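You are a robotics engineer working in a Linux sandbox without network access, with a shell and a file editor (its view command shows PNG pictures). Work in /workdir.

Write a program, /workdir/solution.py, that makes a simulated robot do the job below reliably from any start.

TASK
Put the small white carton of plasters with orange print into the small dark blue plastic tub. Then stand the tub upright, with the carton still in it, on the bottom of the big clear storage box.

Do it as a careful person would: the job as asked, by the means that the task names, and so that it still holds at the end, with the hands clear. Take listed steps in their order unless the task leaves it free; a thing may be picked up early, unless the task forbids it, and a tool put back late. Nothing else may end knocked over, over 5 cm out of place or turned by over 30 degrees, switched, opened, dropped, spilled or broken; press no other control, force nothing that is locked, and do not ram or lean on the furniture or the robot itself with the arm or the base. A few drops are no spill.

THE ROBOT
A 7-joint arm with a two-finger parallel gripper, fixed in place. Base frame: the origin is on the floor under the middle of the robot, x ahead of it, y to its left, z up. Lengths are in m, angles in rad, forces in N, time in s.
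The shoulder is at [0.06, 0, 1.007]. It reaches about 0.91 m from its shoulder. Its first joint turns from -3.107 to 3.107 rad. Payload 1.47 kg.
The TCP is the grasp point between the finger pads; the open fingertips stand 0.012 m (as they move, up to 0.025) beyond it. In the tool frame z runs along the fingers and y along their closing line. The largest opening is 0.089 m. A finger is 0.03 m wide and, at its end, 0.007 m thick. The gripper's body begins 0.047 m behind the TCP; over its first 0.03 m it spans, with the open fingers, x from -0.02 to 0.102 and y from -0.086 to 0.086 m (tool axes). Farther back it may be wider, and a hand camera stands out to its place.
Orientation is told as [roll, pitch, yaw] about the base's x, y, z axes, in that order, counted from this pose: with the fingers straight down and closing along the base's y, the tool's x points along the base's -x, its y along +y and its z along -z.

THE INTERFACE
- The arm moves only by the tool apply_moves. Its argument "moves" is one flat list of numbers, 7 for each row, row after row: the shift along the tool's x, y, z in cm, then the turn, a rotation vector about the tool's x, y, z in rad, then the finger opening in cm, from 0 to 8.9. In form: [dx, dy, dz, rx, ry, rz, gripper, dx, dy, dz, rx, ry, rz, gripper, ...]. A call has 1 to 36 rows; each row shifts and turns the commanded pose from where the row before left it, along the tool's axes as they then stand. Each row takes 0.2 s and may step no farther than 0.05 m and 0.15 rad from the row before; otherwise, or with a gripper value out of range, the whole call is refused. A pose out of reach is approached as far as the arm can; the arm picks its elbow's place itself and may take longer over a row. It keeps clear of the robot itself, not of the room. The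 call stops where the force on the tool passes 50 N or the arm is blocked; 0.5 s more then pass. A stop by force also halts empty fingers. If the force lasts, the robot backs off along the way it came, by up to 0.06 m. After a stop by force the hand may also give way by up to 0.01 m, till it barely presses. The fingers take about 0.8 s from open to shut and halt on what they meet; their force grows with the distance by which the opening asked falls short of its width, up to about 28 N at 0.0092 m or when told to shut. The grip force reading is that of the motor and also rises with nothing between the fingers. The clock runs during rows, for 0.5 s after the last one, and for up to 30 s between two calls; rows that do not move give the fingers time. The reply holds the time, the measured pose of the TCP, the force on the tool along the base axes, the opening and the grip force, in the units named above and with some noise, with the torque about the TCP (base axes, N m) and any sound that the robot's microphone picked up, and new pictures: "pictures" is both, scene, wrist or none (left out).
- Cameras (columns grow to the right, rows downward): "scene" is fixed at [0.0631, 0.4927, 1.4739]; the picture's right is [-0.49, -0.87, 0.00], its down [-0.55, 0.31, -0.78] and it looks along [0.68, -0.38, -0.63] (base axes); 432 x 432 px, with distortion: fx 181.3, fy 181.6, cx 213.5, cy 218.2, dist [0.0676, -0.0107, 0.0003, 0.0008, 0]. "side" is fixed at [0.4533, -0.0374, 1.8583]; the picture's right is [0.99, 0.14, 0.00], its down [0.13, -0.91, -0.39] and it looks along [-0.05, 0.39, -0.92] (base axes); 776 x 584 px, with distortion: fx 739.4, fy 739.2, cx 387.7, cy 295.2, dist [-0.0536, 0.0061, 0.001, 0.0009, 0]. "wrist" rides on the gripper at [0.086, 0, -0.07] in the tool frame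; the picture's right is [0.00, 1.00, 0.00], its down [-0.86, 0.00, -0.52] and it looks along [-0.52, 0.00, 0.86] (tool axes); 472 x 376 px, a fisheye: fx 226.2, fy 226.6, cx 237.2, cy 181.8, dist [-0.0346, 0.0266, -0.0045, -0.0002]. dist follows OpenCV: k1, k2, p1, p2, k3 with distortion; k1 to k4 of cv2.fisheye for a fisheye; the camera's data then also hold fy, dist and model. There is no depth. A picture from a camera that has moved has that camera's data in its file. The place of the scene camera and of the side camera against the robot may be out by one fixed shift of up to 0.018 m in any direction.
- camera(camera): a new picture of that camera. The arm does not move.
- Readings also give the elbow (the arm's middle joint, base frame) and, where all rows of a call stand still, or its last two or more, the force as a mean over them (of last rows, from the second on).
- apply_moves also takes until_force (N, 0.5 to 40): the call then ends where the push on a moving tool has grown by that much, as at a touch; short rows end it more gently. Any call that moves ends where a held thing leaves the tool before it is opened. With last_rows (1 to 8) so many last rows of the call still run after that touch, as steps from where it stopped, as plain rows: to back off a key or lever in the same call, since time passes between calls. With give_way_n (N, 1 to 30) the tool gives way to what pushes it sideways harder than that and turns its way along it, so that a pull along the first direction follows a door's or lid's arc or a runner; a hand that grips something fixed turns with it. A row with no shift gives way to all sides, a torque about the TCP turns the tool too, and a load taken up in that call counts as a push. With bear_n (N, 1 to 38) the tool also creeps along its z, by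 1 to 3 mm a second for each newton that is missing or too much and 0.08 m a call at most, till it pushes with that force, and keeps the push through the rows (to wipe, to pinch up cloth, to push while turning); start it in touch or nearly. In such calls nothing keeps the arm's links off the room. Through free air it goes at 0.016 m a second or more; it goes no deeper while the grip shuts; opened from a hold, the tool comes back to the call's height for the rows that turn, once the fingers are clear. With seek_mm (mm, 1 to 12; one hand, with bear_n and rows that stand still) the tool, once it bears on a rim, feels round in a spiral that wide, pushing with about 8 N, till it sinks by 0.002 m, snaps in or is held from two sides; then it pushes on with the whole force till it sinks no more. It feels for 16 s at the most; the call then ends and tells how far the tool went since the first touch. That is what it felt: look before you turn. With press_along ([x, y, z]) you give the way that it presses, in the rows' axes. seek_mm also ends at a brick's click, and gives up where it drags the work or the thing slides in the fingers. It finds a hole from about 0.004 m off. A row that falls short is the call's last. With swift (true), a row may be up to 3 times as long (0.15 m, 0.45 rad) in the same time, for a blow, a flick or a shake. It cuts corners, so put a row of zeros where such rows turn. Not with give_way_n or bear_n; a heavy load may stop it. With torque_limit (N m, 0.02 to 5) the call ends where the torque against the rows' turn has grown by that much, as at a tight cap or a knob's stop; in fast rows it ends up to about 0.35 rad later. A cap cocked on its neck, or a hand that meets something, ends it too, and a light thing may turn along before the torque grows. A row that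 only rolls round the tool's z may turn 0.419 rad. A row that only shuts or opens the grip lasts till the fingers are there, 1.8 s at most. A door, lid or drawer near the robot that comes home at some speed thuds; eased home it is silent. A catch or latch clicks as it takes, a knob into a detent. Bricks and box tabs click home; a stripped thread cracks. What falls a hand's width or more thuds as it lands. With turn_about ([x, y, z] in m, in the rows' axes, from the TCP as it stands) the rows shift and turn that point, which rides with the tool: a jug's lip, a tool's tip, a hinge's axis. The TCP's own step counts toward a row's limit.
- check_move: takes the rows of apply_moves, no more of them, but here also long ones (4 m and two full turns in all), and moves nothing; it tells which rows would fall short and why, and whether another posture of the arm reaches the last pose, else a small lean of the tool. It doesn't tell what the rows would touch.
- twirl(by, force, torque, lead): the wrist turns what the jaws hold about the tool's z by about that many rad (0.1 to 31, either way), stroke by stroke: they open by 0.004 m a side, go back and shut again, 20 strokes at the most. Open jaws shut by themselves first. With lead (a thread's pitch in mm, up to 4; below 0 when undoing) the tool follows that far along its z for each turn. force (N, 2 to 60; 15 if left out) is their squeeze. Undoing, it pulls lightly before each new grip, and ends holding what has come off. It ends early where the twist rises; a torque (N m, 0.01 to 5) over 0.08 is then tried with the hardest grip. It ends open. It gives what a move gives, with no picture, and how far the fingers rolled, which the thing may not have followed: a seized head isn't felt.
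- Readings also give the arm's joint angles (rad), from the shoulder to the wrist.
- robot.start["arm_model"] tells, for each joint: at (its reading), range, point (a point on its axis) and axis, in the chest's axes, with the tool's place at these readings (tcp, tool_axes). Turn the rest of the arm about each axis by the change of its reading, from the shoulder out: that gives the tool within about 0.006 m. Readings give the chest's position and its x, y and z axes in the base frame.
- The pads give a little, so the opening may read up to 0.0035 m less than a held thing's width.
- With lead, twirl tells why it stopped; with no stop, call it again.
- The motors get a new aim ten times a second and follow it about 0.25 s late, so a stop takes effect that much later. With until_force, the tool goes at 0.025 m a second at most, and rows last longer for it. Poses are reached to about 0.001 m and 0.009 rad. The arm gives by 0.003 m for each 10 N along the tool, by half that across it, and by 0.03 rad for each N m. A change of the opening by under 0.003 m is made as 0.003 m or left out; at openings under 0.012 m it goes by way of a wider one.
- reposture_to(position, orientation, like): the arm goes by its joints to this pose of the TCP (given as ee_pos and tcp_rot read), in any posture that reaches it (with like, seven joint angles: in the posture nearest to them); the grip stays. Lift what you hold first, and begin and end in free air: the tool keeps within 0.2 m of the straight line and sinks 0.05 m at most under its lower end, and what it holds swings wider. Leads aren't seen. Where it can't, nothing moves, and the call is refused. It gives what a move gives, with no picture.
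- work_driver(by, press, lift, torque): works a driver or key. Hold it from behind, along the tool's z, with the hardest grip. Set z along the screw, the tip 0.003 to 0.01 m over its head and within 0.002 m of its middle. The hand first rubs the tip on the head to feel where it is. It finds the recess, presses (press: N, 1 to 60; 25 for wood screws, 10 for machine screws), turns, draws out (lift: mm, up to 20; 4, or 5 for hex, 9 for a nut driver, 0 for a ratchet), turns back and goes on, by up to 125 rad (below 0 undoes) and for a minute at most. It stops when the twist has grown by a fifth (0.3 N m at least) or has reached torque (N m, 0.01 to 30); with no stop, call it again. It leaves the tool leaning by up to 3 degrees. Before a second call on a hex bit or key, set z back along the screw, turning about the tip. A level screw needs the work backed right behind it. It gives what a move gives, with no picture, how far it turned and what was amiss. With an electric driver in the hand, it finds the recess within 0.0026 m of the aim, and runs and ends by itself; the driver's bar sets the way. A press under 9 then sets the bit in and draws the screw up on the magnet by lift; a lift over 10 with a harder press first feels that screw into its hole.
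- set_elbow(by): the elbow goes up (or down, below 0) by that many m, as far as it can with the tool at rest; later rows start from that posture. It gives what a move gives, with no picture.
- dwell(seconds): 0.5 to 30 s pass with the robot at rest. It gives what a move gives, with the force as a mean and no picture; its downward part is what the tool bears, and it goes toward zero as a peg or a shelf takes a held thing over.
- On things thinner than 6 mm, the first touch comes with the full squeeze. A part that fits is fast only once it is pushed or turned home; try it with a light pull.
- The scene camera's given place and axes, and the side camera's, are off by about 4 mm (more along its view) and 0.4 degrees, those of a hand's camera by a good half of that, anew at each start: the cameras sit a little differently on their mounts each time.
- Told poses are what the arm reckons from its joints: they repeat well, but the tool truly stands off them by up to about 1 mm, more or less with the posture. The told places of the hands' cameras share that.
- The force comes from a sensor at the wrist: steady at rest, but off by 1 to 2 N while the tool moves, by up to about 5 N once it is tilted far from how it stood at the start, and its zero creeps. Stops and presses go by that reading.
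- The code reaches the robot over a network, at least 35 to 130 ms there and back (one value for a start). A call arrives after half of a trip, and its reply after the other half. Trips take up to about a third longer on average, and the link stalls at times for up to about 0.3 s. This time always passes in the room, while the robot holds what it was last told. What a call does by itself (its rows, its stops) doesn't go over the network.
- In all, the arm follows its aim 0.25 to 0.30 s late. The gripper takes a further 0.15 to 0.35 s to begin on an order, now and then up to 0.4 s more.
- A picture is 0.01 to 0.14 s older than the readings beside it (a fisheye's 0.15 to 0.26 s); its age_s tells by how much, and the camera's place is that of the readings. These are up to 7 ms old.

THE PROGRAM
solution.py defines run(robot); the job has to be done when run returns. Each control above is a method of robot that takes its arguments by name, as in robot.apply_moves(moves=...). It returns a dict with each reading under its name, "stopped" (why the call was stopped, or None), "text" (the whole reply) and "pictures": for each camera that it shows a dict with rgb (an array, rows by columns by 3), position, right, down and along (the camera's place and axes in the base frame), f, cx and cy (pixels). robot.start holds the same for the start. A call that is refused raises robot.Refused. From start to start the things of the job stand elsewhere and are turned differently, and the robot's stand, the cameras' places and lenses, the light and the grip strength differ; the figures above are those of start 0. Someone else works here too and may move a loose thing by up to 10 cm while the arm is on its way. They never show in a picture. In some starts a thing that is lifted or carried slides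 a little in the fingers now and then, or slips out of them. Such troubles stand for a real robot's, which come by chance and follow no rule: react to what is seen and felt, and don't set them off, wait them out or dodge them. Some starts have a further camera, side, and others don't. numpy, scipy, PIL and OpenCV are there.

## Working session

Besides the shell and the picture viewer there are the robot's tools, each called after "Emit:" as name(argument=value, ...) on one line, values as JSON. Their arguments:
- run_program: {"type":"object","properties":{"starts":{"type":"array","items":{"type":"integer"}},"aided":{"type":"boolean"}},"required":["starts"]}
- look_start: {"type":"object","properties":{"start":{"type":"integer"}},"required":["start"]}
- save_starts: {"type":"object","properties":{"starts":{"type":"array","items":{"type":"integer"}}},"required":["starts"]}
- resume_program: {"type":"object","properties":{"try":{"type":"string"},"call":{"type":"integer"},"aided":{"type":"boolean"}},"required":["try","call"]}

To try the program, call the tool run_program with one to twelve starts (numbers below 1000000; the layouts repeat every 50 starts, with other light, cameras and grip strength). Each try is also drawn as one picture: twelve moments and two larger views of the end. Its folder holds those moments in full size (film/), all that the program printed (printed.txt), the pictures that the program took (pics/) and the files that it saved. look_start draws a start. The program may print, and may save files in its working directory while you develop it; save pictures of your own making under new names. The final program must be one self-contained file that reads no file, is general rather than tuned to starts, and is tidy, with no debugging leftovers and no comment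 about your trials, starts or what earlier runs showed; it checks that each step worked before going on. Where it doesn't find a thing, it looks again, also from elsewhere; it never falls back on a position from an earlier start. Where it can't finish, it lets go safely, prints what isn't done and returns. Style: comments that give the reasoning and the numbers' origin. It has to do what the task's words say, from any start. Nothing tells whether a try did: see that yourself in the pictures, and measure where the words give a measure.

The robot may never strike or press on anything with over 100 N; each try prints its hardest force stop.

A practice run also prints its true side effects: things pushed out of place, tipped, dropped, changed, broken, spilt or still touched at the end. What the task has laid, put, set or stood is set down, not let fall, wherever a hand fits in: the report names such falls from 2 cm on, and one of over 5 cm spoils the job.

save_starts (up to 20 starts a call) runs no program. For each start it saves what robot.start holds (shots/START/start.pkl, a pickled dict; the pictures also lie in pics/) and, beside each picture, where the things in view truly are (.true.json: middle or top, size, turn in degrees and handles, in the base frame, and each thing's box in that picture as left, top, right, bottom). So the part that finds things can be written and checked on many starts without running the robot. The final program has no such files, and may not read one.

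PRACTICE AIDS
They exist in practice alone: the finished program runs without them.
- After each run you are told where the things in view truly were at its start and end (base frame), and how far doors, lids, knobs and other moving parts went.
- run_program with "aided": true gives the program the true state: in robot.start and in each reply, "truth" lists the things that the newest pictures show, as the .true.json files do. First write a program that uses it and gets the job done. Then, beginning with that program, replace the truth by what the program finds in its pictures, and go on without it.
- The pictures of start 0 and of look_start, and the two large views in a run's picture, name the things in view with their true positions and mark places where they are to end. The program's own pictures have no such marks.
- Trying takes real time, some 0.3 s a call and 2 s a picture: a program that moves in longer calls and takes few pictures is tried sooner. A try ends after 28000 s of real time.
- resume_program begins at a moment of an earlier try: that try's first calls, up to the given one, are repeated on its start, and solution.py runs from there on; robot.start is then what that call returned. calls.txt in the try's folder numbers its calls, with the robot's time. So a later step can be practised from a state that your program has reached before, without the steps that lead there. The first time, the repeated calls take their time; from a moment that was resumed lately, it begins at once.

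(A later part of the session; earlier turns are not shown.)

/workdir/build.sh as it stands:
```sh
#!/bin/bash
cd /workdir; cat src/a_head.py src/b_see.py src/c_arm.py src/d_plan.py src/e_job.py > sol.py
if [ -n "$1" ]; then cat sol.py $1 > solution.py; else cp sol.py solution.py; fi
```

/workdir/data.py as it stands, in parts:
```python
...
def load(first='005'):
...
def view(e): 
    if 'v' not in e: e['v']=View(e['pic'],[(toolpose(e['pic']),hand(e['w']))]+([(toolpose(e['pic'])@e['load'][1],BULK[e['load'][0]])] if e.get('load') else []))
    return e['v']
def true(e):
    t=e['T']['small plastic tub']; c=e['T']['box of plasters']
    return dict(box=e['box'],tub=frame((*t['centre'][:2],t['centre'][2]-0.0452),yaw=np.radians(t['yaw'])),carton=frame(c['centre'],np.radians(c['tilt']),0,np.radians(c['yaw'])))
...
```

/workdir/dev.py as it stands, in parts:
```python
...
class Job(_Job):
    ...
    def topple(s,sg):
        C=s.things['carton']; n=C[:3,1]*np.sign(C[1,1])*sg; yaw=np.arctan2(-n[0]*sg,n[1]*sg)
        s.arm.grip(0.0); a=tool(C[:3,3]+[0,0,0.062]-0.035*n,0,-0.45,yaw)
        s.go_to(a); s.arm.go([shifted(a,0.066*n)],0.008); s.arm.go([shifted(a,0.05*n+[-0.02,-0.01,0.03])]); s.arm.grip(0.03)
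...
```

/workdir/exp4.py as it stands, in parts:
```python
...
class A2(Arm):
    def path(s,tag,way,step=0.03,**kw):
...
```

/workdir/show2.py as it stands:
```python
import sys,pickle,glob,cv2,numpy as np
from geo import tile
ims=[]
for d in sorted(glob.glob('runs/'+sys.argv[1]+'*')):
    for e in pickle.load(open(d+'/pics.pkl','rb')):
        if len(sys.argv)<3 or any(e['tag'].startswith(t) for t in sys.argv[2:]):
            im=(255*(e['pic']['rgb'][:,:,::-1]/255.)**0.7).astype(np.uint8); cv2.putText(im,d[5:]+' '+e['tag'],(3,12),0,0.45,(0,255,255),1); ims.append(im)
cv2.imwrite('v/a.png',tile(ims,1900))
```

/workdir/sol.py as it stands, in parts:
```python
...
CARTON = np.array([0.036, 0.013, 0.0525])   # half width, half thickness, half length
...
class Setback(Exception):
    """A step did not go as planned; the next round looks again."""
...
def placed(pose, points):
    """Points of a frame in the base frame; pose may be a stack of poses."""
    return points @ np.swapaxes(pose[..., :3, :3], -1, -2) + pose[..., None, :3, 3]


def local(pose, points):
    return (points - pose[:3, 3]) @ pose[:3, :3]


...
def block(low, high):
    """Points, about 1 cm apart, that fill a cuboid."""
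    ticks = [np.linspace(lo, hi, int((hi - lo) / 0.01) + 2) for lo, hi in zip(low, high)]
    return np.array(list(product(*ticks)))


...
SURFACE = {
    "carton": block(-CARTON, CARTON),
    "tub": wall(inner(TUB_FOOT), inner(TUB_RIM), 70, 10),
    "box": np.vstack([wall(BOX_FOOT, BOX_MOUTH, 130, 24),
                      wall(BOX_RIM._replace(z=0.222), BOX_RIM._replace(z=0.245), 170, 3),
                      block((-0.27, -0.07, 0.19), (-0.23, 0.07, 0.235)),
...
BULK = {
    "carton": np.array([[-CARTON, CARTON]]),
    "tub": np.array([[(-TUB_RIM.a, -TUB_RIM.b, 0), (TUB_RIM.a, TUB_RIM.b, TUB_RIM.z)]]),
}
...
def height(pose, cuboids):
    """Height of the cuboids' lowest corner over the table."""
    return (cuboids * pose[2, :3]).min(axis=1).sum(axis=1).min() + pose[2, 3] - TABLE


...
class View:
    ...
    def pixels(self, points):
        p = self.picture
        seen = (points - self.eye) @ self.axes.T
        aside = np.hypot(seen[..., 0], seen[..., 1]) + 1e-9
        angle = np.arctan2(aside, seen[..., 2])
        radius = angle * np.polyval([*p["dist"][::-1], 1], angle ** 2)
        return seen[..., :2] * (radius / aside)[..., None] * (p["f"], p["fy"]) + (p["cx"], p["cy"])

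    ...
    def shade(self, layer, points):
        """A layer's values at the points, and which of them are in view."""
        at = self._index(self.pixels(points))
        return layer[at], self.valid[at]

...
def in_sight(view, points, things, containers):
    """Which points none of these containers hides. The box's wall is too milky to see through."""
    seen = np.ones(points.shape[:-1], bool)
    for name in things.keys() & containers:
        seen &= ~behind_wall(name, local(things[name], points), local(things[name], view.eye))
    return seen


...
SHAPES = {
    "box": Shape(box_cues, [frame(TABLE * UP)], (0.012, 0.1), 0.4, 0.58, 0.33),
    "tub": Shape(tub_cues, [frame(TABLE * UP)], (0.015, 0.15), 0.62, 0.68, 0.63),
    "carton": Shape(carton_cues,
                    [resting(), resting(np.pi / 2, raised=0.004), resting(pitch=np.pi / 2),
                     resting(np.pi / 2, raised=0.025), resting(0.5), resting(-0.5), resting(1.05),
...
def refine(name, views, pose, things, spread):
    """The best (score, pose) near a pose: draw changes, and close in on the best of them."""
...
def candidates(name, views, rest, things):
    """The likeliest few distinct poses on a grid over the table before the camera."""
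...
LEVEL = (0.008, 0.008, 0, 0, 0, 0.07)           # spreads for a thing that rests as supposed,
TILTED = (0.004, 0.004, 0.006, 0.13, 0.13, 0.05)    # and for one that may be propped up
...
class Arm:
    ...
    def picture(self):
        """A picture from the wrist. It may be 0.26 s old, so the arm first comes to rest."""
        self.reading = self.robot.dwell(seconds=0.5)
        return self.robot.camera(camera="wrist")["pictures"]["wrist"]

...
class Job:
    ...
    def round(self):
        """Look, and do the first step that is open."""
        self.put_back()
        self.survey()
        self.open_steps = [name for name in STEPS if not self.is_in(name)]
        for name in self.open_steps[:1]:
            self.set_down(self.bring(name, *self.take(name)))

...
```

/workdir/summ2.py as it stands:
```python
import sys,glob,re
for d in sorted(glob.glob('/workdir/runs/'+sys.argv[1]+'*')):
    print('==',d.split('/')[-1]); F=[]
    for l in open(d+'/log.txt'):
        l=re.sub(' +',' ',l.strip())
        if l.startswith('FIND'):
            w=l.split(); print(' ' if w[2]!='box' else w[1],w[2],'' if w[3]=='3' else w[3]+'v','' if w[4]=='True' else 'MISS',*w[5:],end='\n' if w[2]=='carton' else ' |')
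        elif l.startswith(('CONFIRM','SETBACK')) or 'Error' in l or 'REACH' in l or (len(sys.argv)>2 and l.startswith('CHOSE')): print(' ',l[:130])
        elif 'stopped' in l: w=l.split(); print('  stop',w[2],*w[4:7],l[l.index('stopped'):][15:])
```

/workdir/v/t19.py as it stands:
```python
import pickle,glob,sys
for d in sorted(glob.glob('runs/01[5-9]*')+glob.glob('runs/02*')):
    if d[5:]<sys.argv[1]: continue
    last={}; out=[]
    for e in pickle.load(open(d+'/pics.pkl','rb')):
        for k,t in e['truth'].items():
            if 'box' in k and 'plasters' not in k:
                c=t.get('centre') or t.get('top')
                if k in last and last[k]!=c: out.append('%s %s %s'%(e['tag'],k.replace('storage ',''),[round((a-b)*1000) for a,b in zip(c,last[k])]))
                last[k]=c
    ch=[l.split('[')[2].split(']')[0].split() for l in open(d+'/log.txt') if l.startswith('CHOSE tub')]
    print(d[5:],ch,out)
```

```bash
cd /workdir; python3 summ2.py 019 c | tr -s ' ' | grep -v "^ stop\|^s0_\|near_carton\|CHOSE carton" | cut -c1-140; python3 v/t19.py 019 | sed "s/'[a-z0-9_]* box \[0, 0, -\?118\]',\? \?//g"; python3 show2.py 019 s2_1 s3_2
```

```text
== 019_start405
 CONFIRM carry_tub 0.78 1 -2 0 0.3 moved 2
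s1_ box 0.68 -1 -2 0 0.1 2s | tub 0.81 -2 -1 0 0.2 3s | carton 0.83 -0 -2 -1 2.5 2s
 CHOSE tub 0.003 [0.04 0.058 0.065] [ 0.09 -0.25 -0.1 ] [0.015 0. ] [ 0.09 -0.25 -0.04] t 20.8
 CONFIRM near_tub 0.72 -1 -3 0 0.3 moved 1
 SETBACK Setback('dev drop from 0.113')
s2_ box 0.70 -0 -1 0 0.5 1s | tub 0.81 -0 -6 6 6.5 3s | carton 0.82 6 15 -13 20.7 61s
 CHOSE tub 0.003 [0. 0.058 0.065] [-0.02 -0.01 0.05] [-0.045 0. ] [ 0.09 -0. -0.01] t 17.8
 CONFIRM near_tub 0.76 -1 -7 6 6.5 moved 1
 CONFIRM carry_box 0.43 -0 -1 0 0.0 moved 0
s3_ box 0.59 -0 -2 0 0.0 1s | tub 0.79 -1 -3 -1 0.8 2s | carton 0.81 7 18 -12 20.5 1s
== 019_start417
 CONFIRM carry_tub 0.71 1 -1 0 0.3 moved 4
s1_ box 0.61 -0 -2 0 0.1 2s | tub 0.74 -1 -2 0 0.0 4s | carton 0.82 -1 -3 0 0.7 1s
 CHOSE tub 0.003 [0.04 0.058 0.065] [ 0.09 -0.25 -0.09] [-0.015 0. ] [ 0.09 -0.25 -0.04] t 12.1
 CONFIRM near_tub 0.67 -2 -1 0 0.4 moved 1
 SETBACK Setback('dev drop from 0.100')
s2_ box 0.65 -1 -2 0 0.4 1s | tub 0.79 -2 -7 6 4.5 2s | carton 0.82 3 -3 5 19.8 64s
 CHOSE tub 0.003 [0.04 0.058 0.065] [ 0.01 -0.02 -0.17] [0.015 0. ] [ 0.09 -0. -0.01] t 26.8
 CONFIRM near_tub 0.69 -4 -6 6 4.5 moved 2
 CONFIRM carry_box 0.59 -3 -4 0 0.2 moved 3
s3_ box 0.57 -1 -2 0 0.5 20s | tub 0.83 -1 -3 2 0.8 2s | carton 0.79 3 -2 6 20.0 1s
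== 019_start419
 CONFIRM carry_tub 0.71 2 -2 0 0.8 moved 3
s1_ box 0.66 -0 -5 0 0.1 1s | tub 0.75 0 -5 0 0.1 4s | carton 0.81 0 -5 -0 0.4 2s
 CHOSE tub 0.003 [-0.04 -0.058 0.065] [ 0.09 -0.25 -0.09] [0.015 0. ] [ 0.09 -0.25 -0.04] t 18.0
 CONFIRM near_tub 0.65 -1 -2 0 0.3 moved 3
 SETBACK Setback('dev drop from 0.125')
s2_ box 0.68 -0 -4 0 0.2 1s | tub 0.72 -0 -12 11 7.9 37s | carton 0.82 -1 -6 4 30.5 2s
 CHOSE tub 0.003 [0. 0.058 0.065] [-0.05 -0.03 -0.17] [-0.045 0. ] [ 0.09 0. -0.02] t 24.4
 CONFIRM near_tub 0.68 -2 -10 11 7.9 moved 2
 CONFIRM carry_box 0.44 -1 -6 0 0.0 moved 2
s3_ box 0.54 -0 -5 0 0.0 20s | tub 0.69 2 -5 -4 0.5 19s | carton 0.85 0 -5 3 2.4 1s
== 019_start424
 CONFIRM carry_tub 0.73 1 -0 0 0.0 moved 4
s1_ box 0.66 -1 0 0 0.6 1s | tub 0.78 -2 0 0 0.3 3s | carton 0.88 -2 1 -1 0.5 1s
 CHOSE tub 0.003 [-0.04 -0.058 0.065] [ 0.09 -0.25 -0.09] [-0.015 0. ] [ 0.09 -0.25 -0.03] t 18.4
 CONFIRM near_tub 0.73 0 2 0 0.6 moved 2
 SETBACK Setback('dev drop from 0.076')
s2_ box 0.66 -2 0 0 0.1 1s | tub 0.81 -2 -4 5 4.1 3s | carton 0.80 -1 0 -2 5.7 62s
 CHOSE tub 0.003 [ 0. -0.058 0.065] [ 0.02 -0. -0.01] [0.045 0. ] [ 0.09 0. -0.02] t 22.5
 CONFIRM near_tub 0.74 0 -4 5 4.1 moved 2
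 CONFIRM carry_box 0.43 -1 -1 0 0.3 moved 1
s3_ box 0.57 -2 1 0 0.7 20s | tub 0.81 1 -0 0 0.5 2s | carton 0.80 0 -0 -3 5.1 1s
019_start405 [['0.09', '-0.25', '-0.1'], ['-0.02', '-0.01', '0.05']] []
019_start417 [['0.09', '-0.25', '-0.09'], ['0.01', '-0.02', '-0.17']] []
019_start419 [['0.09', '-0.25', '-0.09'], ['-0.05', '-0.03', '-0.17']] []
019_start424 [['0.09', '-0.25', '-0.09'], ['0.02', '-0.', '-0.01']] ['s2_0 left box latch [-1, 1, 0]', 's2_2 box lid [-1, 0, 0]', 's2_2 right box latch [-1, 0, 0]', ]
```

View /workdir/v/a.png

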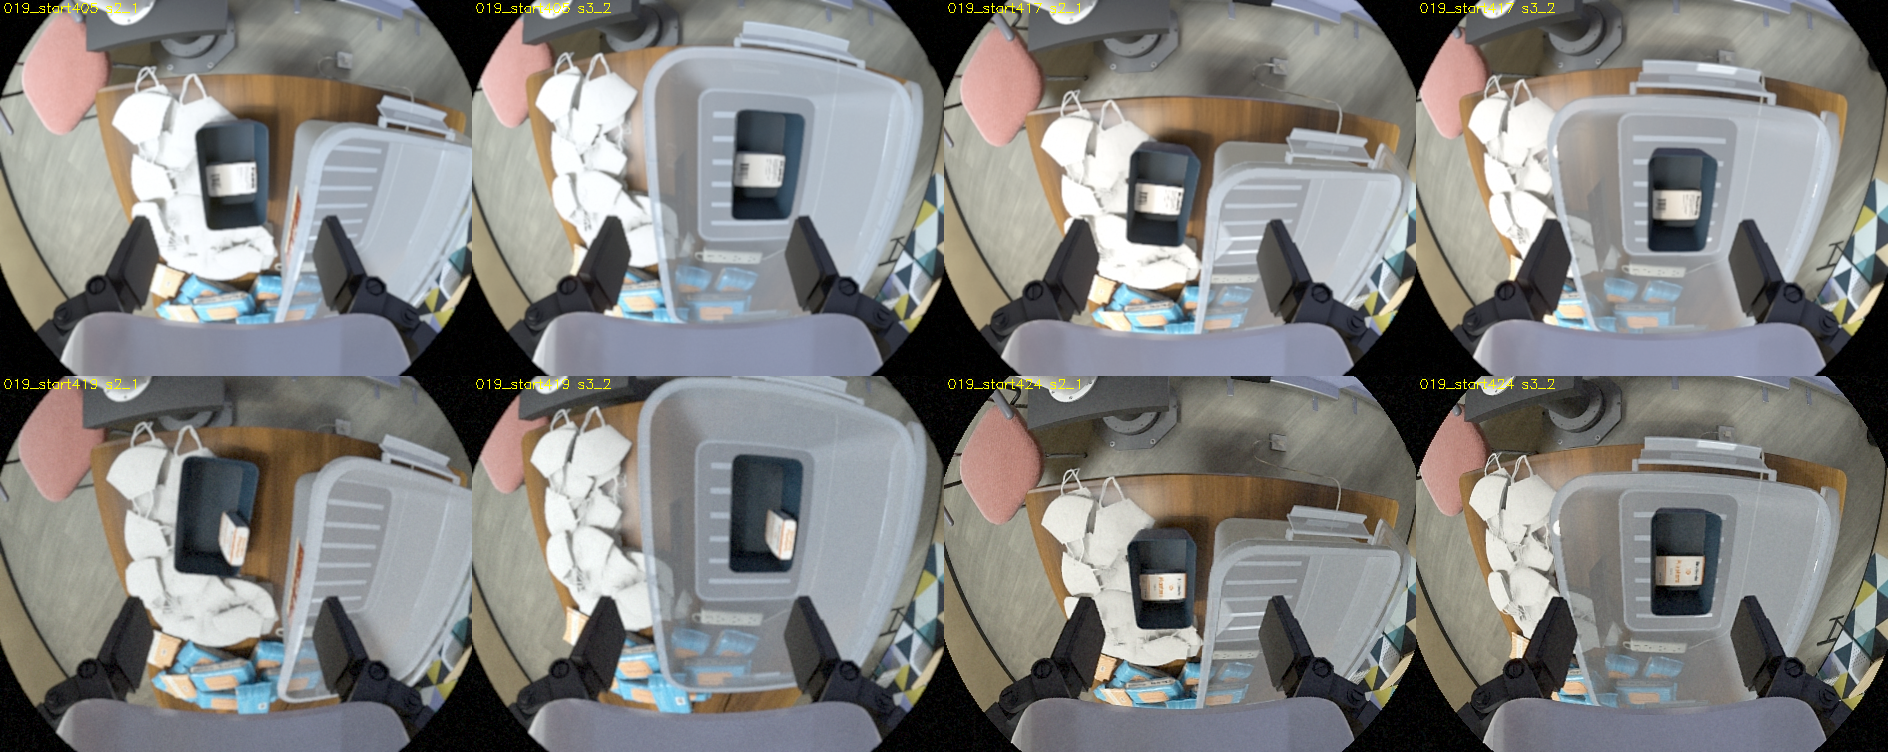

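```bash
cd /workdir
cat > hook_topple.py <<'EOF'

def HOOK(job,name):
    if name=='carton' and not hasattr(job,'toppled'):
        job.toppled=True; job.topple(-1 if job.things['tub'][0,3]>0.465 else 1); raise Setback('dev topple')
EOF
cat dev6.py hook_topple.py > dev.py; ./build.sh dev.py; python3 -c "import solution"
```

```text
(no output)
```

Emit:
run_program(starts=[467,455,463], aided=true)

```text
start 467: the program ran to its end; ended at 286 s after 91 calls; force stops 0; side effects: none; picture: runs/020_start467/film.png
truly, at the start (base frame, m): box of plasters middle [0.371, 0.21, 0.812], turned 166.0 degrees; small plastic tub middle [0.54, 0.232, 0.805], turned -4.0 degrees; storage box top [0.597, 0.449, 0.764], turned -1.0 degrees; face mask middle [0.427, -0.007, 0.782], its own corners [[0.51, -0.016, 0.782], [0.403, -0.091, 0.779], [0.358, 0.058, 0.779], [0.493, 0.027, 0.785]], 100% lying open; face mask middle [0.356, 0.003, 0.761], its own corners [[0.293, -0.021, 0.751], [0.412, -0.065, 0.765], [0.391, 0.089, 0.764], [0.287, 0.009, 0.734]], 100% lying open; face mask middle [0.458, 0.015, 0.775], its own corners [[0.397, -0.019, 0.771], [0.534, -0.027, 0.768], [0.48, 0.105, 0.786], [0.381, 0.013, 0.772]], 100% lying open; face mask middle [0.545, 0.021, 0.78], its own corners [[0.538, 0.089, 0.778], [0.619, -0.023, 0.778], [0.477, -0.043, 0.774], [0.518, 0.09, 0.782]], 100% lying open; face mask middle [0.389, 0.106, 0.774], its own corners [[0.314, 0.105, 0.761], [0.429, 0.18, 0.772], [0.458, 0.041, 0.788], [0.324, 0.08, 0.764]], 100% lying open; face mask middle [0.498, 0.093, 0.763], its own corners [[0.501, 0.169, 0.761], [0.581, 0.064, 0.761], [0.43, 0.026, 0.766], [0.472, 0.166, 0.761]], 100% lying open; face mask middle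 [0.471, 0.12, 0.772], its own corners [[0.535, 0.16, 0.762], [0.402, 0.172, 0.761], [0.454, 0.026, 0.772], [0.541, 0.142, 0.782]], 100% lying open; face mask middle [0.579, 0.024, 0.776], its own corners [[0.513, 0.058, 0.786], [0.566, -0.061, 0.761], [0.67, 0.051, 0.786], [0.523, 0.079, 0.782]], 100% lying open; face mask middle [0.674, -0.011, 0.794], its own corners [[0.732, 0.02, 0.796], [0.676, -0.092, 0.768], [0.584, 0.012, 0.801], [0.715, 0.058, 0.798]], 100% lying open; face mask middle [0.527, 0.077, 0.771], its own corners [[0.454, 0.068, 0.767], [0.57, 0.152, 0.779], [0.593, 0.011, 0.766], [0.46, 0.044, 0.767]], 100% lying open; face mask middle [0.665, 0.07, 0.796], its own corners [[0.743, 0.043, 0.794], [0.624, -0.004, 0.781], [0.61, 0.149, 0.807], [0.735, 0.078, 0.797]], 100% lying open; face mask middle [0.557, 0.071, 0.765], its own corners [[0.536, -0.001, 0.764], [0.64, 0.089, 0.765], [0.513, 0.155, 0.762], [0.511, 0.013, 0.766]], 100% lying open
truly, at the end (base frame, m): box of plasters middle [0.636, 0.443, 0.819], turned -17.0 degrees; small plastic tub middle [0.599, 0.45, 0.809], turned -1.0 degrees; storage box top [0.597, 0.449, 0.764], turned -1.0 degrees; left box latch middle [0.35, 0.452, 0.972], turned to 150.1 degrees (shut 0.0, open 150.0); storage box middle [0.597, 0.449, 0.882], turned -1.0 degrees; storage box lid middle [0.601, 0.703, 0.907], turned -1.0 degrees; right box latch middle [0.837, 0.446, 0.968], turned to 176.0 degrees (shut 0.0, open 150.0)
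truly, parts that move: left box latch turns from 0 (shut) to 150 (open) degrees: 150.1 at the start, 150.1 to 150.1 on the way, 150.1 at the end; right box latch turns from 0 (shut) to 150 (open) degrees: 176 at the start, 176 to 176 on the way, 176 at the end; power strip switch turns from -12 (shut) to 12 (open) degrees: -12 at the start, -12 to -12 on the way, -12 at the end
Setback: dev topple
Done: the tub stands in the box with the carton in it.

start 455: the program ran to its end; ended at 317 s after 108 calls; force stops 0; side effects: none; picture: runs/020_start455/film.png
truly, at the start (base frame, m): box of plasters middle [0.31, 0.281, 0.812], turned -177.0 degrees; small plastic tub middle [0.49, 0.282, 0.805], turned -4.0 degrees; storage box top [0.547, 0.499, 0.764], turned -1.0 degrees; left box latch middle [0.3, 0.502, 0.972], turned to 150.1 degrees (shut 0.0, open 150.0); storage box middle [0.547, 0.499, 0.882], turned -1.0 degrees
truly, at the end (base frame, m): box of plasters middle [0.569, 0.526, 0.819], turned -18.0 degrees; small plastic tub middle [0.518, 0.501, 0.809], turned -1.0 degrees; storage box top [0.547, 0.499, 0.764], turned -1.0 degrees; left box latch middle [0.3, 0.502, 0.972], turned to 150.1 degrees (shut 0.0, open 150.0); storage box middle [0.547, 0.499, 0.882], turned -1.0 degrees; right box latch middle [0.787, 0.496, 0.968], turned to 176.0 degrees (shut 0.0, open 150.0); face mask middle [0.68, 0.249, 0.787], its own corners [[0.737, 0.202, 0.78], [0.675, 0.333, 0.804], [0.593, 0.217, 0.787], [0.73, 0.193, 0.782]], 100% lying open; face mask middle [0.329, 0.161, 0.773], its own corners [[0.254, 0.158, 0.758], [0.367, 0.236, 0.77], [0.4, 0.098, 0.786], [0.265, 0.134, 0.763]], 100% lying open; storage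 box lid middle [0.551, 0.753, 0.907], turned -1.0 degrees; face mask middle [0.42, 0.17, 0.772], its own corners [[0.484, 0.211, 0.762], [0.351, 0.223, 0.761], [0.403, 0.077, 0.772], [0.49, 0.192, 0.782]], 100% lying open
truly, parts that move: left box latch turns from 0 (shut) to 150 (open) degrees: 150.1 at the start, 150.1 to 150.1 on the way, 150.1 at the end; right box latch turns from 0 (shut) to 150 (open) degrees: 176 at the start, 176 to 176 on the way, 176 at the end; power strip switch turns from -12 (shut) to 12 (open) degrees: -12 at the start, -12 to -12 on the way, -12 at the end
Setback: dev topple
Setback: the tub seems to have been moved
Done: the tub stands in the box with the carton in it.

start 463: the program ran to its end; ended at 321 s after 124 calls; force stops 0; side effects: none; picture: runs/020_start463/film.png
truly, at the start (base frame, m): box of plasters middle [0.244, 0.236, 0.812], turned -4.0 degrees; small plastic tub middle [0.44, 0.232, 0.805], turned -4.0 degrees; storage box top [0.497, 0.449, 0.764], turned -1.0 degrees; face mask middle [0.574, -0.011, 0.794], its own corners [[0.632, 0.02, 0.796], [0.576, -0.092, 0.768], [0.484, 0.012, 0.801], [0.615, 0.058, 0.798]], 100% lying open; face mask middle [0.445, 0.021, 0.78], its own corners [[0.438, 0.089, 0.778], [0.519, -0.023, 0.778], [0.377, -0.043, 0.774], [0.418, 0.09, 0.782]], 100% lying open; face mask middle [0.565, 0.07, 0.796], its own corners [[0.643, 0.043, 0.794], [0.524, -0.004, 0.781], [0.51, 0.149, 0.807], [0.635, 0.078, 0.797]], 100% lying open; face mask middle [0.479, 0.024, 0.776], its own corners [[0.413, 0.058, 0.786], [0.466, -0.061, 0.761], [0.57, 0.051, 0.786], [0.423, 0.079, 0.782]], 100% lying open; face mask middle [0.358, 0.015, 0.775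], its own corners [[0.297, -0.019, 0.771], [0.434, -0.027, 0.768], [0.38, 0.105, 0.786], [0.281, 0.013, 0.772]], 100% lying open; face mask middle [0.569, -0.011, 0.781], its own corners [[0.514, 0.038, 0.793], [0.55, -0.092, 0.763], [0.661, -0.005, 0.779], [0.545, 0.052, 0.8]], 100% lying open; face mask middle [0.427, 0.077, 0.771], its own corners [[0.354, 0.068, 0.767], [0.47, 0.152, 0.779], [0.493, 0.011, 0.766], [0.36, 0.044, 0.767]], 100% lying open; face mask middle [0.581, 0.02, 0.771], its own corners [[0.588, -0.058, 0.761], [0.503, 0.055, 0.775], [0.641, 0.092, 0.782], [0.626, -0.044, 0.762]], 100% lying open; face mask middle [0.398, 0.093, 0.763], its own corners [[0.401, 0.169, 0.761], [0.481, 0.064, 0.761], [0.33, 0.026, 0.766], [0.372, 0.166, 0.761]], 100% lying open; face mask middle [0.327, -0.007, 0.782], its own corners [[0.41, -0.016, 0.782], [0.303, -0.091, 0.779], [0.258, 0.058, 0.779], [0.393, 0.027, 0.785]], 100% lying open; face mask middle [0.615, 0.113, 0.786], its own corners [[0.677, 0.155, 0.778], [0.621, 0.029, 0.785], [0.522, 0.132, 0.79], [0.661, 0.171, 0.778]], 100% lying open; face mask middle [0.457, 0.071, 0.765], its own corners [[0.436, -0.001, 0.764], [0.54, 0.089, 0.765], [0.413, 0.155, 0.762], [0.411, 0.013, 0.766]], 100% lying open; face mask middle [0.586, 0.113, 0.776], its own corners [[0.64, 0.166, 0.779], [0.504, 0.133, 0.777], [0.59, 0.018, 0.767], [0.648, 0.141, 0.781]], 100% lying open
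truly, at the end (base frame, m): box of plasters middle [0.249, 0.302, 0.773], turned -4.0 degrees; small plastic tub middle [0.44, 0.232, 0.805], turned -4.0 degrees; storage box top [0.497, 0.449, 0.764], turned -1.0 degrees; left box latch middle [0.25, 0.452, 0.972], turned to 150.1 degrees (shut 0.0, open 150.0); storage box middle [0.497, 0.449, 0.882], turned -1.0 degrees; face mask middle [0.289, 0.106, 0.774], its own corners [[0.214, 0.105, 0.761], [0.329, 0.18, 0.772], [0.358, 0.041, 0.788], [0.224, 0.08, 0.764]], 100% lying open; face mask middle [0.371, 0.12, 0.772], its own corners [[0.435, 0.16, 0.762], [0.302, 0.172, 0.761], [0.354, 0.026, 0.772], [0.441, 0.142, 0.782]], 100% lying open; face mask middle [0.427, 0.077, 0.771], its own corners [[0.354, 0.068, 0.767], [0.47, 0.152, 0.779], [0.493, 0.011, 0.766], [0.36, 0.044, 0.767]], 100% lying open; face mask middle [0.457, 0.071, 0.765], its own corners [[0.436, -0.001, 0.764], [0.54, 0.089, 0.765], [0.413, 0.155, 0.762], [0.411, 0.013, 0.766]], 100% lying open; face mask middle [0.398, 0.093, 0.763], its own corners [[0.401, 0.169, 0.761], [0.481, 0.064, 0.761], [0.33, 0.026, 0.766], [0.372, 0.166, 0.761]], 100% lying open; face mask middle [0.565, 0.07, 0.796], its own corners [[0.643, 0.043, 0.794], [0.524, -0.004, 0.781], [0.51, 0.149, 0.807], [0.635, 0.078, 0.797]], 100% lying open; face mask middle [0.358, 0.015, 0.775], its own corners [[0.297, -0.019, 0.771], [0.434, -0.027, 0.768], [0.38, 0.105, 0.786], [0.281, 0.013, 0.772]], 100% lying open; face mask middle [0.63, 0.199, 0.787], its own corners [[0.687, 0.152, 0.78], [0.625, 0.283, 0.804], [0.543, 0.167, 0.787], [0.68, 0.143, 0.782]], 100% lying open; face mask middle [0.603, 0.162, 0.794], its own corners [[0.602, 0.235, 0.799], [0.519, 0.138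, 0.797], [0.668, 0.093, 0.793], [0.624, 0.235, 0.796]], 100% lying open
truly, parts that move: left box latch turns from 0 (shut) to 150 (open) degrees: 150.1 at the start, 150.1 to 150.1 on the way, 150.1 at the end; right box latch turns from 0 (shut) to 150 (open) degrees: 176 at the start, 176 to 176 on the way, 176 at the end
Setback: dev topple
Setback: the carton seems to have been moved
Setback: there is no room to take the carton
Setback: there is no room to take the carton
Setback: there is no room to take the carton
Setback: there is no room to take the carton
Setback: there is no room to take the carton
Setback: there is no room to take the carton
Setback: there is no room to take the carton
Not done: the carton was not seen in the tub.
Not done: the tub was not seen in the box.
```

```bash
cd /workdir; python3 summ2.py 020 c | tr -s ' ' | grep -v "^s[0456789]_" | cut -c1-140 | uniq;  python3 show2.py 020 s1_1 near_carton carry_tub
```

```text
== 020_start455
 SETBACK Setback('dev topple')
s1_ box 0.64 -5 -3 0 0.5 0s | tub 0.82 -5 -2 0 0.1 1s | carton 0.85 -4 0 -1 1.0 31s
 CHOSE carton 0.072 [0. 0.011 0.042] [ 0. 0.79 -1.56] [0.04 0. ] [-0. -0.79 1.2 ] t 9.9
 CONFIRM near_carton 0.75 -2 2 -1 1.0 moved 3
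 CONFIRM carry_tub 0.73 1 -2 0 0.2 moved 6
 stop 9.0 [0.5281, 0.2656, 0.8572] 5: the force on the tool
s2_ box 0.66 -4 -2 0 0.3 0s | tub 0.79 -5 -1 0 0.2 1s | carton 0.82 -5 -3 1 0.8 1s
 CHOSE tub 0.003 [ 0. -0.058 0.065] [ 0.09 -0.25 -0.09] [-0.03 0. ] [ 0.09 -0.25 -0.03] t 9.3
 CONFIRM near_tub 0.55 -5 -3 0 2.4 moved 2
 SETBACK Setback('the tub seems to have been moved')
s3_ box 0.64 -4 -2 0 0.6 0s | tub 0.79 -4 -1 0 0.2 1s | carton 0.82 -6 -3 1 0.8 1s
 CHOSE tub 0.003 [ 0. -0.058 0.065] [ 0.09 -0.25 -0.09] [-0.03 0. ] [ 0.09 -0.25 -0.03] t 6.4
 CONFIRM near_tub 0.55 -4 -4 0 2.0 moved 2
 CONFIRM carry_box 0.36 -3 1 0 0.4 moved 3
 stop 9.0 [0.5134, 0.4421, 0.8284] 5: the force on the tool
== 020_start463
 SETBACK Setback('dev topple')
s1_ box 0.70 -1 3 0 0.1 0s | tub 0.77 -0 3 0 0.2 1s | carton 0.77 -38 322 23 112.9 18s
 CHOSE carton 0.026 [0. 0. 0.03] [-0.16 -0.28 -1.56] [-0.04 0.016] [ 0. -0.26 0.23] t 12.0
 apply_moves 31 6.0 118.1 [0.2125, 0.6071, 0.9023] [-0.157, -0.285, -1.56] [-0.5, 0.6, -0.1] 0.05 q7 -0.374 REACH
 CONFIRM near_carton 0.48 -11 318 23 112.1 moved 27
 SETBACK Setback('the carton seems to have been moved')
s2_ box 0.69 -1 2 0 0.3 0s | tub 0.78 -0 3 0 0.4 1s | carton 0.88 0 -0 4 1.0 23s
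 SETBACK Setback('there is no room to take the carton')
s3_ box 0.69 -1 2 0 0.2 0s | tub 0.78 -1 3 0 0.1 1s | carton 0.88 -0 0 4 0.5 1s
 SETBACK Setback('there is no room to take the carton')
== 020_start467
 SETBACK Setback('dev topple')
s1_ box 0.65 -4 0 0 0.4 1s | tub 0.78 -7 2 0 0.5 2s | carton 0.84 -6 2 1 1.4 31s
 CHOSE carton 0.072 [-0. 0.011 -0.042] [ 0. 0.79 -1.83] [-0.04 0. ] [ 0. -0.79 1.19] t 9.5
 CONFIRM near_carton 0.76 2 2 1 1.0 moved 8
 CONFIRM carry_tub 0.76 -2 -6 0 1.2 moved 9
 stop 9.0 [0.5741, 0.2114, 0.8568] 5: the force on the tool
s2_ box 0.65 -5 1 0 0.5 1s | tub 0.76 -7 1 0 0.1 1s | carton 0.84 -5 1 0 0.6 1s
 CHOSE tub 0.003 [0.03 0.058 0.065] [ 0.09 -0.25 -0.09] [0. 0.] [ 0.09 -0.25 -0.03] t 9.6
 CONFIRM near_tub 0.72 -6 1 0 0.6 moved 1
 CONFIRM carry_box 0.47 -6 1 0 0.0 moved 1
 stop 9.0 [0.5616, 0.3907, 0.8286] 5: the force on the tool
s3_ box 0.60 -4 0 0 0.4 1s | tub 0.85 -5 1 -0 0.5 2s | carton 0.84 -5 1 0 1.6 1s
```

View /workdir/v/a.png

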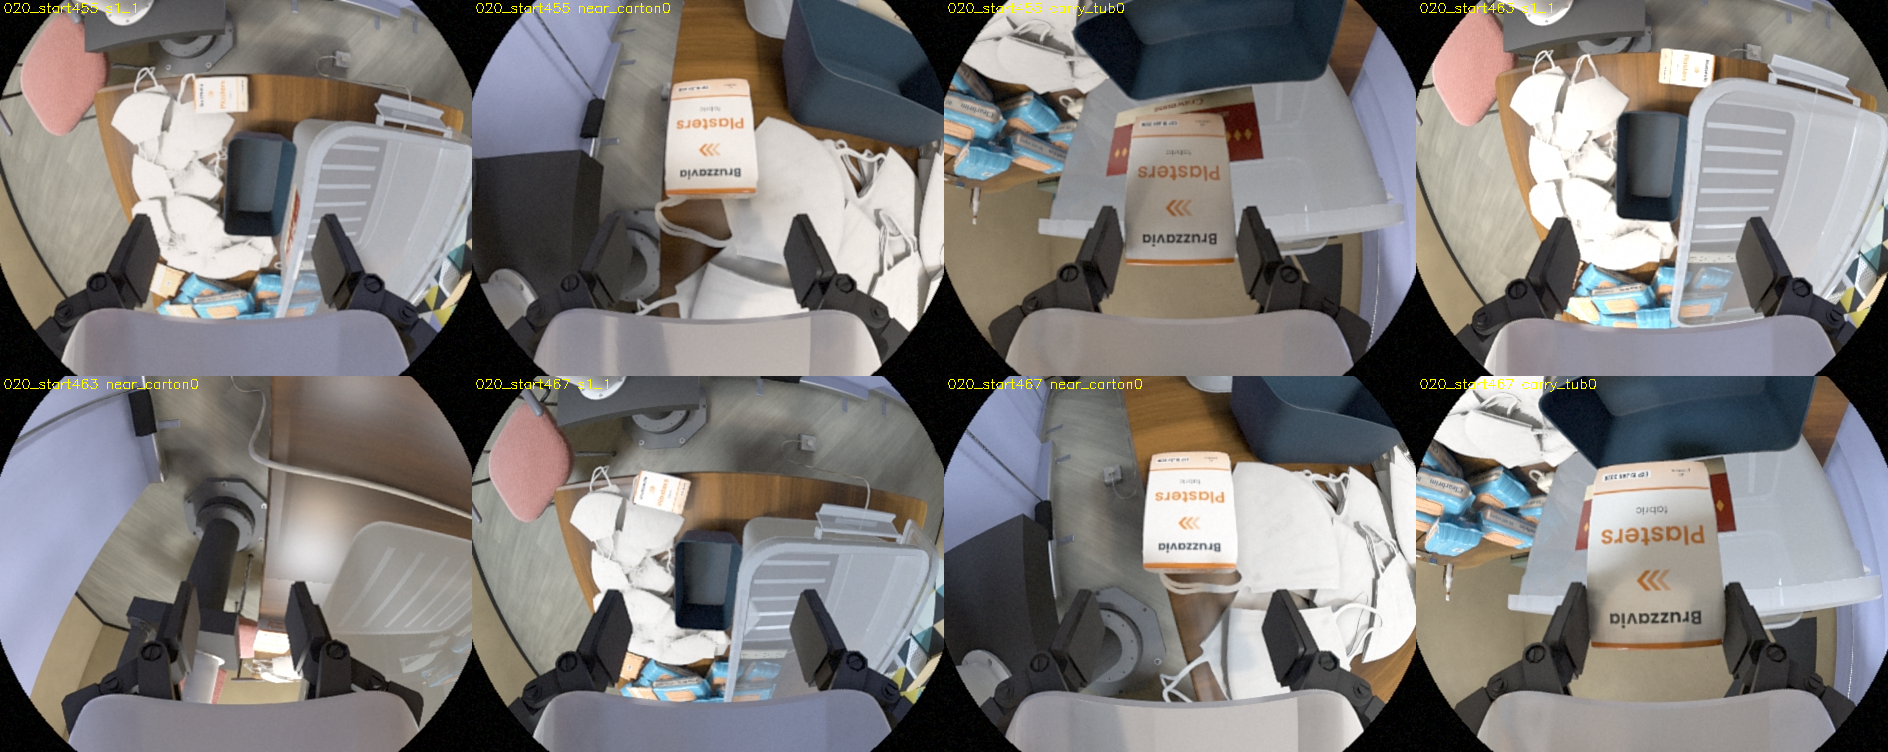

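```bash
cd /workdir
./build.sh; cat > v/t21.py <<'EOF'
# all fits of a full carton search with the true carton blanked out
import sys,time; sys.path.insert(0,'/workdir')
from data import *
D=load('015'); sets={}
for e in D:
    if e['tag'][0]=='s': sets.setdefault((e['run'],e['tag'][:2]),[]).append(e)
keys=[k for k in sets if k[1]=='s0'][::3]+[('017_start%d'%i,'s2') for i in(310,313,318,320)]+[('020_start463','s1')]
out=[]
for k in keys[int(sys.argv[1])::2]:
    E=sets[k][:3]; T=true(E[-1]); V=[view(e) for e in E]; W=dict(box=T['box'],tub=T['tub'])
    for v in V:
        m=np.zeros(v.valid.shape,np.uint8); cv2.fillConvexPoly(m,cv2.convexHull(v.pixels(placed(T['carton'],SURFACE['carton']*1.15)).astype(np.int32)),1); v.valid=v.valid&(m==0)
    for r,rest in enumerate(SHAPES['carton'].rests):
        for seed in candidates('carton',V,rest,W):
            f=refine('carton',V,seed,W,LEVEL); g=refine('carton',V,f[1],W,TILTED); out.append((k,r,f,g))
    pickle.dump(out,open('/workdir/v/false%s.pkl'%sys.argv[1],'wb')); print(k,flush=True)
EOF
(timeout 3000 python3 v/t21.py 0 > v/o1.txt 2>&1 & timeout 3000 python3 v/t21.py 1 > v/o2.txt 2>&1; wait); cat v/o1.txt v/o2.txt | wc -l
```

```text
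Still running in the background as job /tmp/bash_jobs.1000/57ca2b8bc18e (pid 5230).
```

```bash
cd /workdir; cat v/o1.txt v/o2.txt | wc -l; cat > v/t22.py <<'EOF'
import sys,time; sys.path.insert(0,'/workdir')
from data import *
F=sum([pickle.load(open('/workdir/v/false%d.pkl'%i,'rb')) for i in(0,1)],[])
D=load('015'); sets={}
for e in D:
    if e['tag'][0]=='s': sets.setdefault((e['run'],e['tag'][:2]),[]).append(e)
def orange(v):
    rgb=cv2.GaussianBlur(v.picture['rgb'].astype(np.float32),(0,0),1.0); rgb/=np.percentile(rgb[v.valid],98,axis=0)+1
    r,g,b=np.moveaxis(rgb,2,0); return (r-b)/(r+0.05),r
def ofrac(E,P,W):
    out=[]
    for e in E:
        v=view(e); o,r=v.o if hasattr(v,'o') else orange(v); v.o=(o,r)
        pts=placed(P,block(-CARTON*0.8,CARTON*0.8)); val,ok=v.shade(o,pts); rr,_=v.shade(r,pts); ok=ok&in_sight(v,pts,W,{'tub','box'})&(rr>0.55)
        out.append(val[ok])
    out=np.concatenate(out); return np.percentile(out,[50,90]) if len(out)>5 else np.zeros(2)
rows=[]
for k,r,f,g in F:
    for kind,(s,P) in(('L',f),('T',g)):
        if kind=='T' and s<=1.1*f[0]: continue
        rows.append((s,kind,k,r,P))
rows.sort(key=lambda x:-x[0])
for s,kind,k,r,P in rows[:22]:
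    E=sets[k][:3]; T=true(E[-1]); print('%.2f'%s,kind,k[0],k[1],r,np.round(local(T['box'],P[:3,3]),2),'h %.0f'%(1000*height(P,BULK['carton'])),'o',ofrac(E,P,T).round(2))
print('true')
o=[]
for k in list(sets)[::3]:
    E=sets[k][:3]; T=true(E[-1])
    if len(E)==3: o.append((*ofrac(E,T['carton'],T),k))
for x in sorted(o,key=lambda x:x[1])[:8]: print('%.2f %.2f'%x[:2],x[2])
print(len(o),np.median([x[1] for x in o]))
EOF
python3 v/t22.py
```

```text
14
0.84 T 016_start206 s0 7 [ 0.34 -0.33  0.05] h 3 o [-0.02  0.04]
0.84 T 017_start310 s2 7 [ 0.36 -0.29  0.04] h -10 o [-0.08 -0.02]
0.83 T 017_start320 s2 7 [ 0.37 -0.33  0.04] h -1 o [-0.01  0.04]
0.83 T 017_start320 s2 7 [ 0.36 -0.31  0.05] h 2 o [-0.02  0.04]
0.83 T 019_start419 s0 7 [ 0.35 -0.33  0.05] h 7 o [0.01 0.07]
0.82 T 019_start419 s0 7 [ 0.37 -0.32  0.04] h -10 o [-0.01  0.06]
0.82 T 017_start318 s2 7 [ 0.35 -0.32  0.05] h -2 o [-0.01  0.04]
0.82 T 017_start313 s2 7 [ 0.34 -0.29  0.05] h 4 o [0.02 0.05]
0.81 T 018_start355 s0 7 [ 0.35 -0.32  0.05] h 1 o [-0.02  0.03]
0.81 T 016_start206 s0 7 [ 0.36 -0.34  0.04] h -5 o [-0.01  0.04]
0.81 T 016_start73 s0 7 [ 0.34 -0.3   0.05] h 7 o [-0.04  0.02]
0.81 T 017_start318 s2 7 [ 0.36 -0.33  0.05] h 0 o [-0.    0.05]
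0.81 T 017_start312 s0 5 [ 0.35 -0.28  0.05] h 8 o [-0.01  0.05]
0.81 T 017_start310 s2 5 [ 0.34 -0.35  0.06] h 22 o [-0.07 -0.01]
0.81 T 017_start318 s0 7 [ 0.35 -0.33  0.05] h 6 o [-0.01  0.04]
0.80 T 016_start206 s0 6 [0.35 0.08 0.04] h -4 o [-0.22 -0.2 ]
0.80 T 016_start206 s0 7 [ 0.36 -0.31  0.03] h -14 o [-0.01  0.04]
0.80 T 019_start419 s0 7 [ 0.37 -0.32  0.04] h -10 o [-0.01  0.06]
0.80 T 017_start318 s2 6 [0.25 0.09 0.04] h -9 o [-0.2  -0.18]
0.80 T 019_start419 s0 7 [ 0.35 -0.28  0.04] h -7 o [0.   0.05]
0.80 T 017_start318 s0 7 [ 0.35 -0.32  0.05] h -3 o [-0.02  0.04]
0.79 T 017_start312 s0 5 [ 0.33 -0.35  0.08] h 35 o [-0.01  0.05]
true
0.06 0.12 ('019_start417', 's3')
0.01 0.15 ('017_start311', 's1')
0.02 0.16 ('019_start405', 's1')
0.07 0.17 ('017_start320', 's2')
0.07 0.18 ('017_start312', 's1')
0.05 0.18 ('018_start374', 's2')
0.01 0.18 ('020_start467', 's1')
0.05 0.19 ('016_start54', 's2')
32 0.22259243279695512
```

```bash
cd /workdir; cat > v/t23.py <<'EOF'
import sys,time; sys.path.insert(0,'/workdir')
from data import *
D=load('015'); ims=[]
want=[('019_start417','s3_2'),('019_start405','s2_1'),('019_start424','s2_1'),('017_start311','s1_1'),('017_start311','s1_0'),('019_start405','s1_1'),('020_start467','s2_1'),('020_start467','s1_1'),('017_start320','s2_2'),('017_start312','s0_0'),('016_start54','s0_1'),('017_start310','s0_1')]
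for e in D:
    if (e['run'],e['tag']) in want:
        v=view(e); c=v.pixels(true(e)['carton'][:3,3]).astype(int); rgb=cv2.GaussianBlur(v.picture['rgb'].astype(np.float32),(0,0),1.0); rgb/=np.percentile(rgb[v.valid],98,axis=0)+1
        r,g,b=np.moveaxis(rgb,2,0); o=np.clip(((r-b)/(r+.05)-0.06)/0.08,0,1)*np.clip((r-0.55)/0.1,0,1)
        crop=lambda im:cv2.resize(cv2.getRectSubPix(im,(76,76),(float(c[0]),float(c[1]))),None,fx=2,fy=2,interpolation=cv2.INTER_CUBIC)
        a=crop(e['pic']['rgb'][:,:,::-1].copy()); m=crop(np.dstack([(o*255).astype(np.uint8)]*3)); cv2.putText(a,e['run'][9:]+' '+e['tag'],(3,12),0,0.45,(0,255,255),1); ims.append(np.vstack([a,m]))
cv2.imwrite('v/a.png',np.hstack(ims))
EOF
python3 v/t23.py
```

```text
(no output)
```

View /workdir/v/a.png

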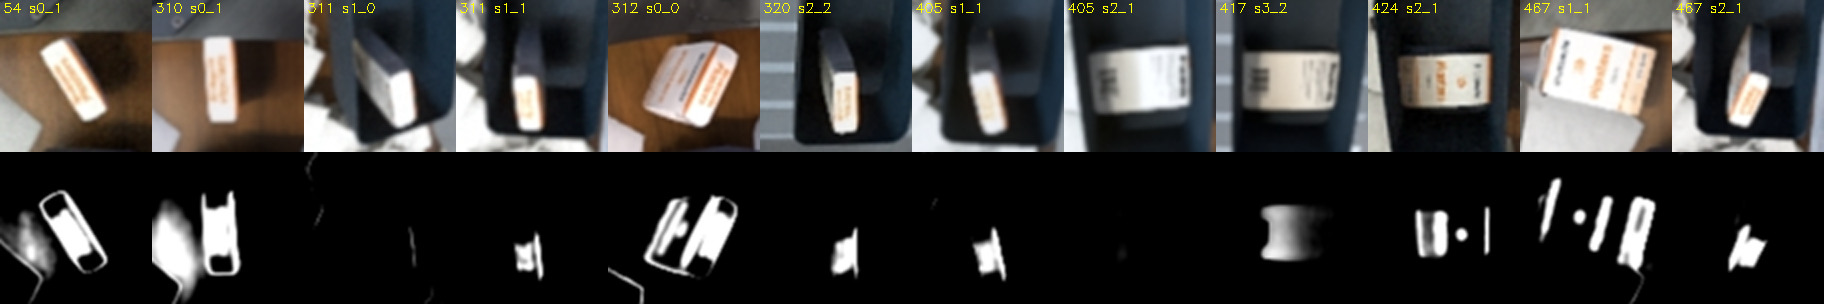

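```bash
cd /workdir; cat >> v/t22.py <<'EOF'
print('---- rests 0-3')
def tiltof(P): return np.degrees(np.arccos(np.abs(P[2,:3]).max()))
for want in('L','T'):
  n=0
  for s,kind,k,r,P in rows:
    if r<4 and kind==want and n<12:
        n+=1; E=sets[k][:3]; T=true(E[-1]); print('%.2f'%s,kind,k[0],k[1],r,np.round(local(T['box'],P[:3,3]),2),'h %.0f tilt %.0f'%(1000*height(P,BULK['carton']),tiltof(P)),'o',ofrac(E,P,T).round(2))
EOF
python3 v/t22.py | sed -n '/----/,$p'
```

```text
---- rests 0-3
0.79 L 020_start463 s1 1 [ 0.31 -0.48  0.02] h 4 tilt 0 o [0.17 0.25]
0.79 L 020_start463 s1 1 [ 0.31 -0.48  0.02] h 4 tilt 0 o [0.17 0.25]
0.79 L 016_start206 s0 1 [ 0.3  -0.48  0.02] h 4 tilt 0 o [0.34 0.39]
0.79 L 016_start206 s0 1 [ 0.3  -0.48  0.02] h 4 tilt 0 o [0.34 0.39]
0.77 L 020_start463 s0 1 [ 0.31 -0.48  0.02] h 4 tilt 0 o [0.15 0.28]
0.77 L 017_start312 s0 2 [ 0.31 -0.14  0.04] h 0 tilt 0 o [-0.02  0.41]
0.77 L 017_start313 s2 1 [ 0.31 -0.48  0.02] h 4 tilt 0 o [0.31 0.4 ]
0.77 L 020_start463 s0 1 [ 0.31 -0.48  0.02] h 4 tilt 0 o [0.15 0.28]
0.76 L 016_start73 s0 2 [ 0.3  -0.14  0.04] h 0 tilt 0 o [-0.03  0.39]
0.75 L 015_start14 s0 1 [ 0.29 -0.47  0.02] h 4 tilt 0 o [0.37 0.4 ]
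0.75 L 017_start313 s2 2 [ 0.3  -0.14  0.04] h 0 tilt 0 o [0.17 0.41]
0.75 L 017_start313 s2 3 [ 0.29 -0.48  0.04] h 25 tilt 0 o [0.3  0.39]
0.79 T 019_start419 s0 1 [ 0.32 -0.48 -0.  ] h -33 tilt 15 o [0.35 0.38]
0.78 T 018_start355 s0 1 [ 0.3  -0.47  0.01] h -20 tilt 16 o [0.34 0.4 ]
0.77 T 017_start312 s0 1 [ 0.34 -0.14  0.03] h 10 tilt 14 o [0.24 0.44]
0.77 T 017_start312 s0 3 [ 0.34 -0.14  0.03] h 7 tilt 15 o [0.24 0.44]
0.77 T 017_start320 s2 3 [ 0.29 -0.16  0.05] h 20 tilt 12 o [0.07 0.4 ]
0.77 T 017_start310 s2 1 [ 0.31 -0.16  0.03] h 2 tilt 19 o [-0.01  0.36]
0.75 T 019_start419 s0 0 [-0.2   0.07  0.06] h 0 tilt 10 o [-0.09 -0.08]
0.75 T 020_start463 s1 2 [ 0.38 -0.33  0.03] h -10 tilt 42 o [0.07 0.13]
0.75 T 018_start374 s0 3 [ 0.29 -0.47  0.02] h -9 tilt 15 o [0.25 0.3 ]
0.75 T 018_start374 s0 2 [ 0.27 -0.15  0.05] h 1 tilt 31 o [-0.5  -0.27]
0.75 T 017_start320 s2 3 [ 0.31 -0.38  0.04] h 5 tilt 24 o [-0.23  0.34]
0.74 T 020_start463 s1 0 [-0.26  0.15  0.05] h -14 tilt 21 o [-0.07 -0.04]
```

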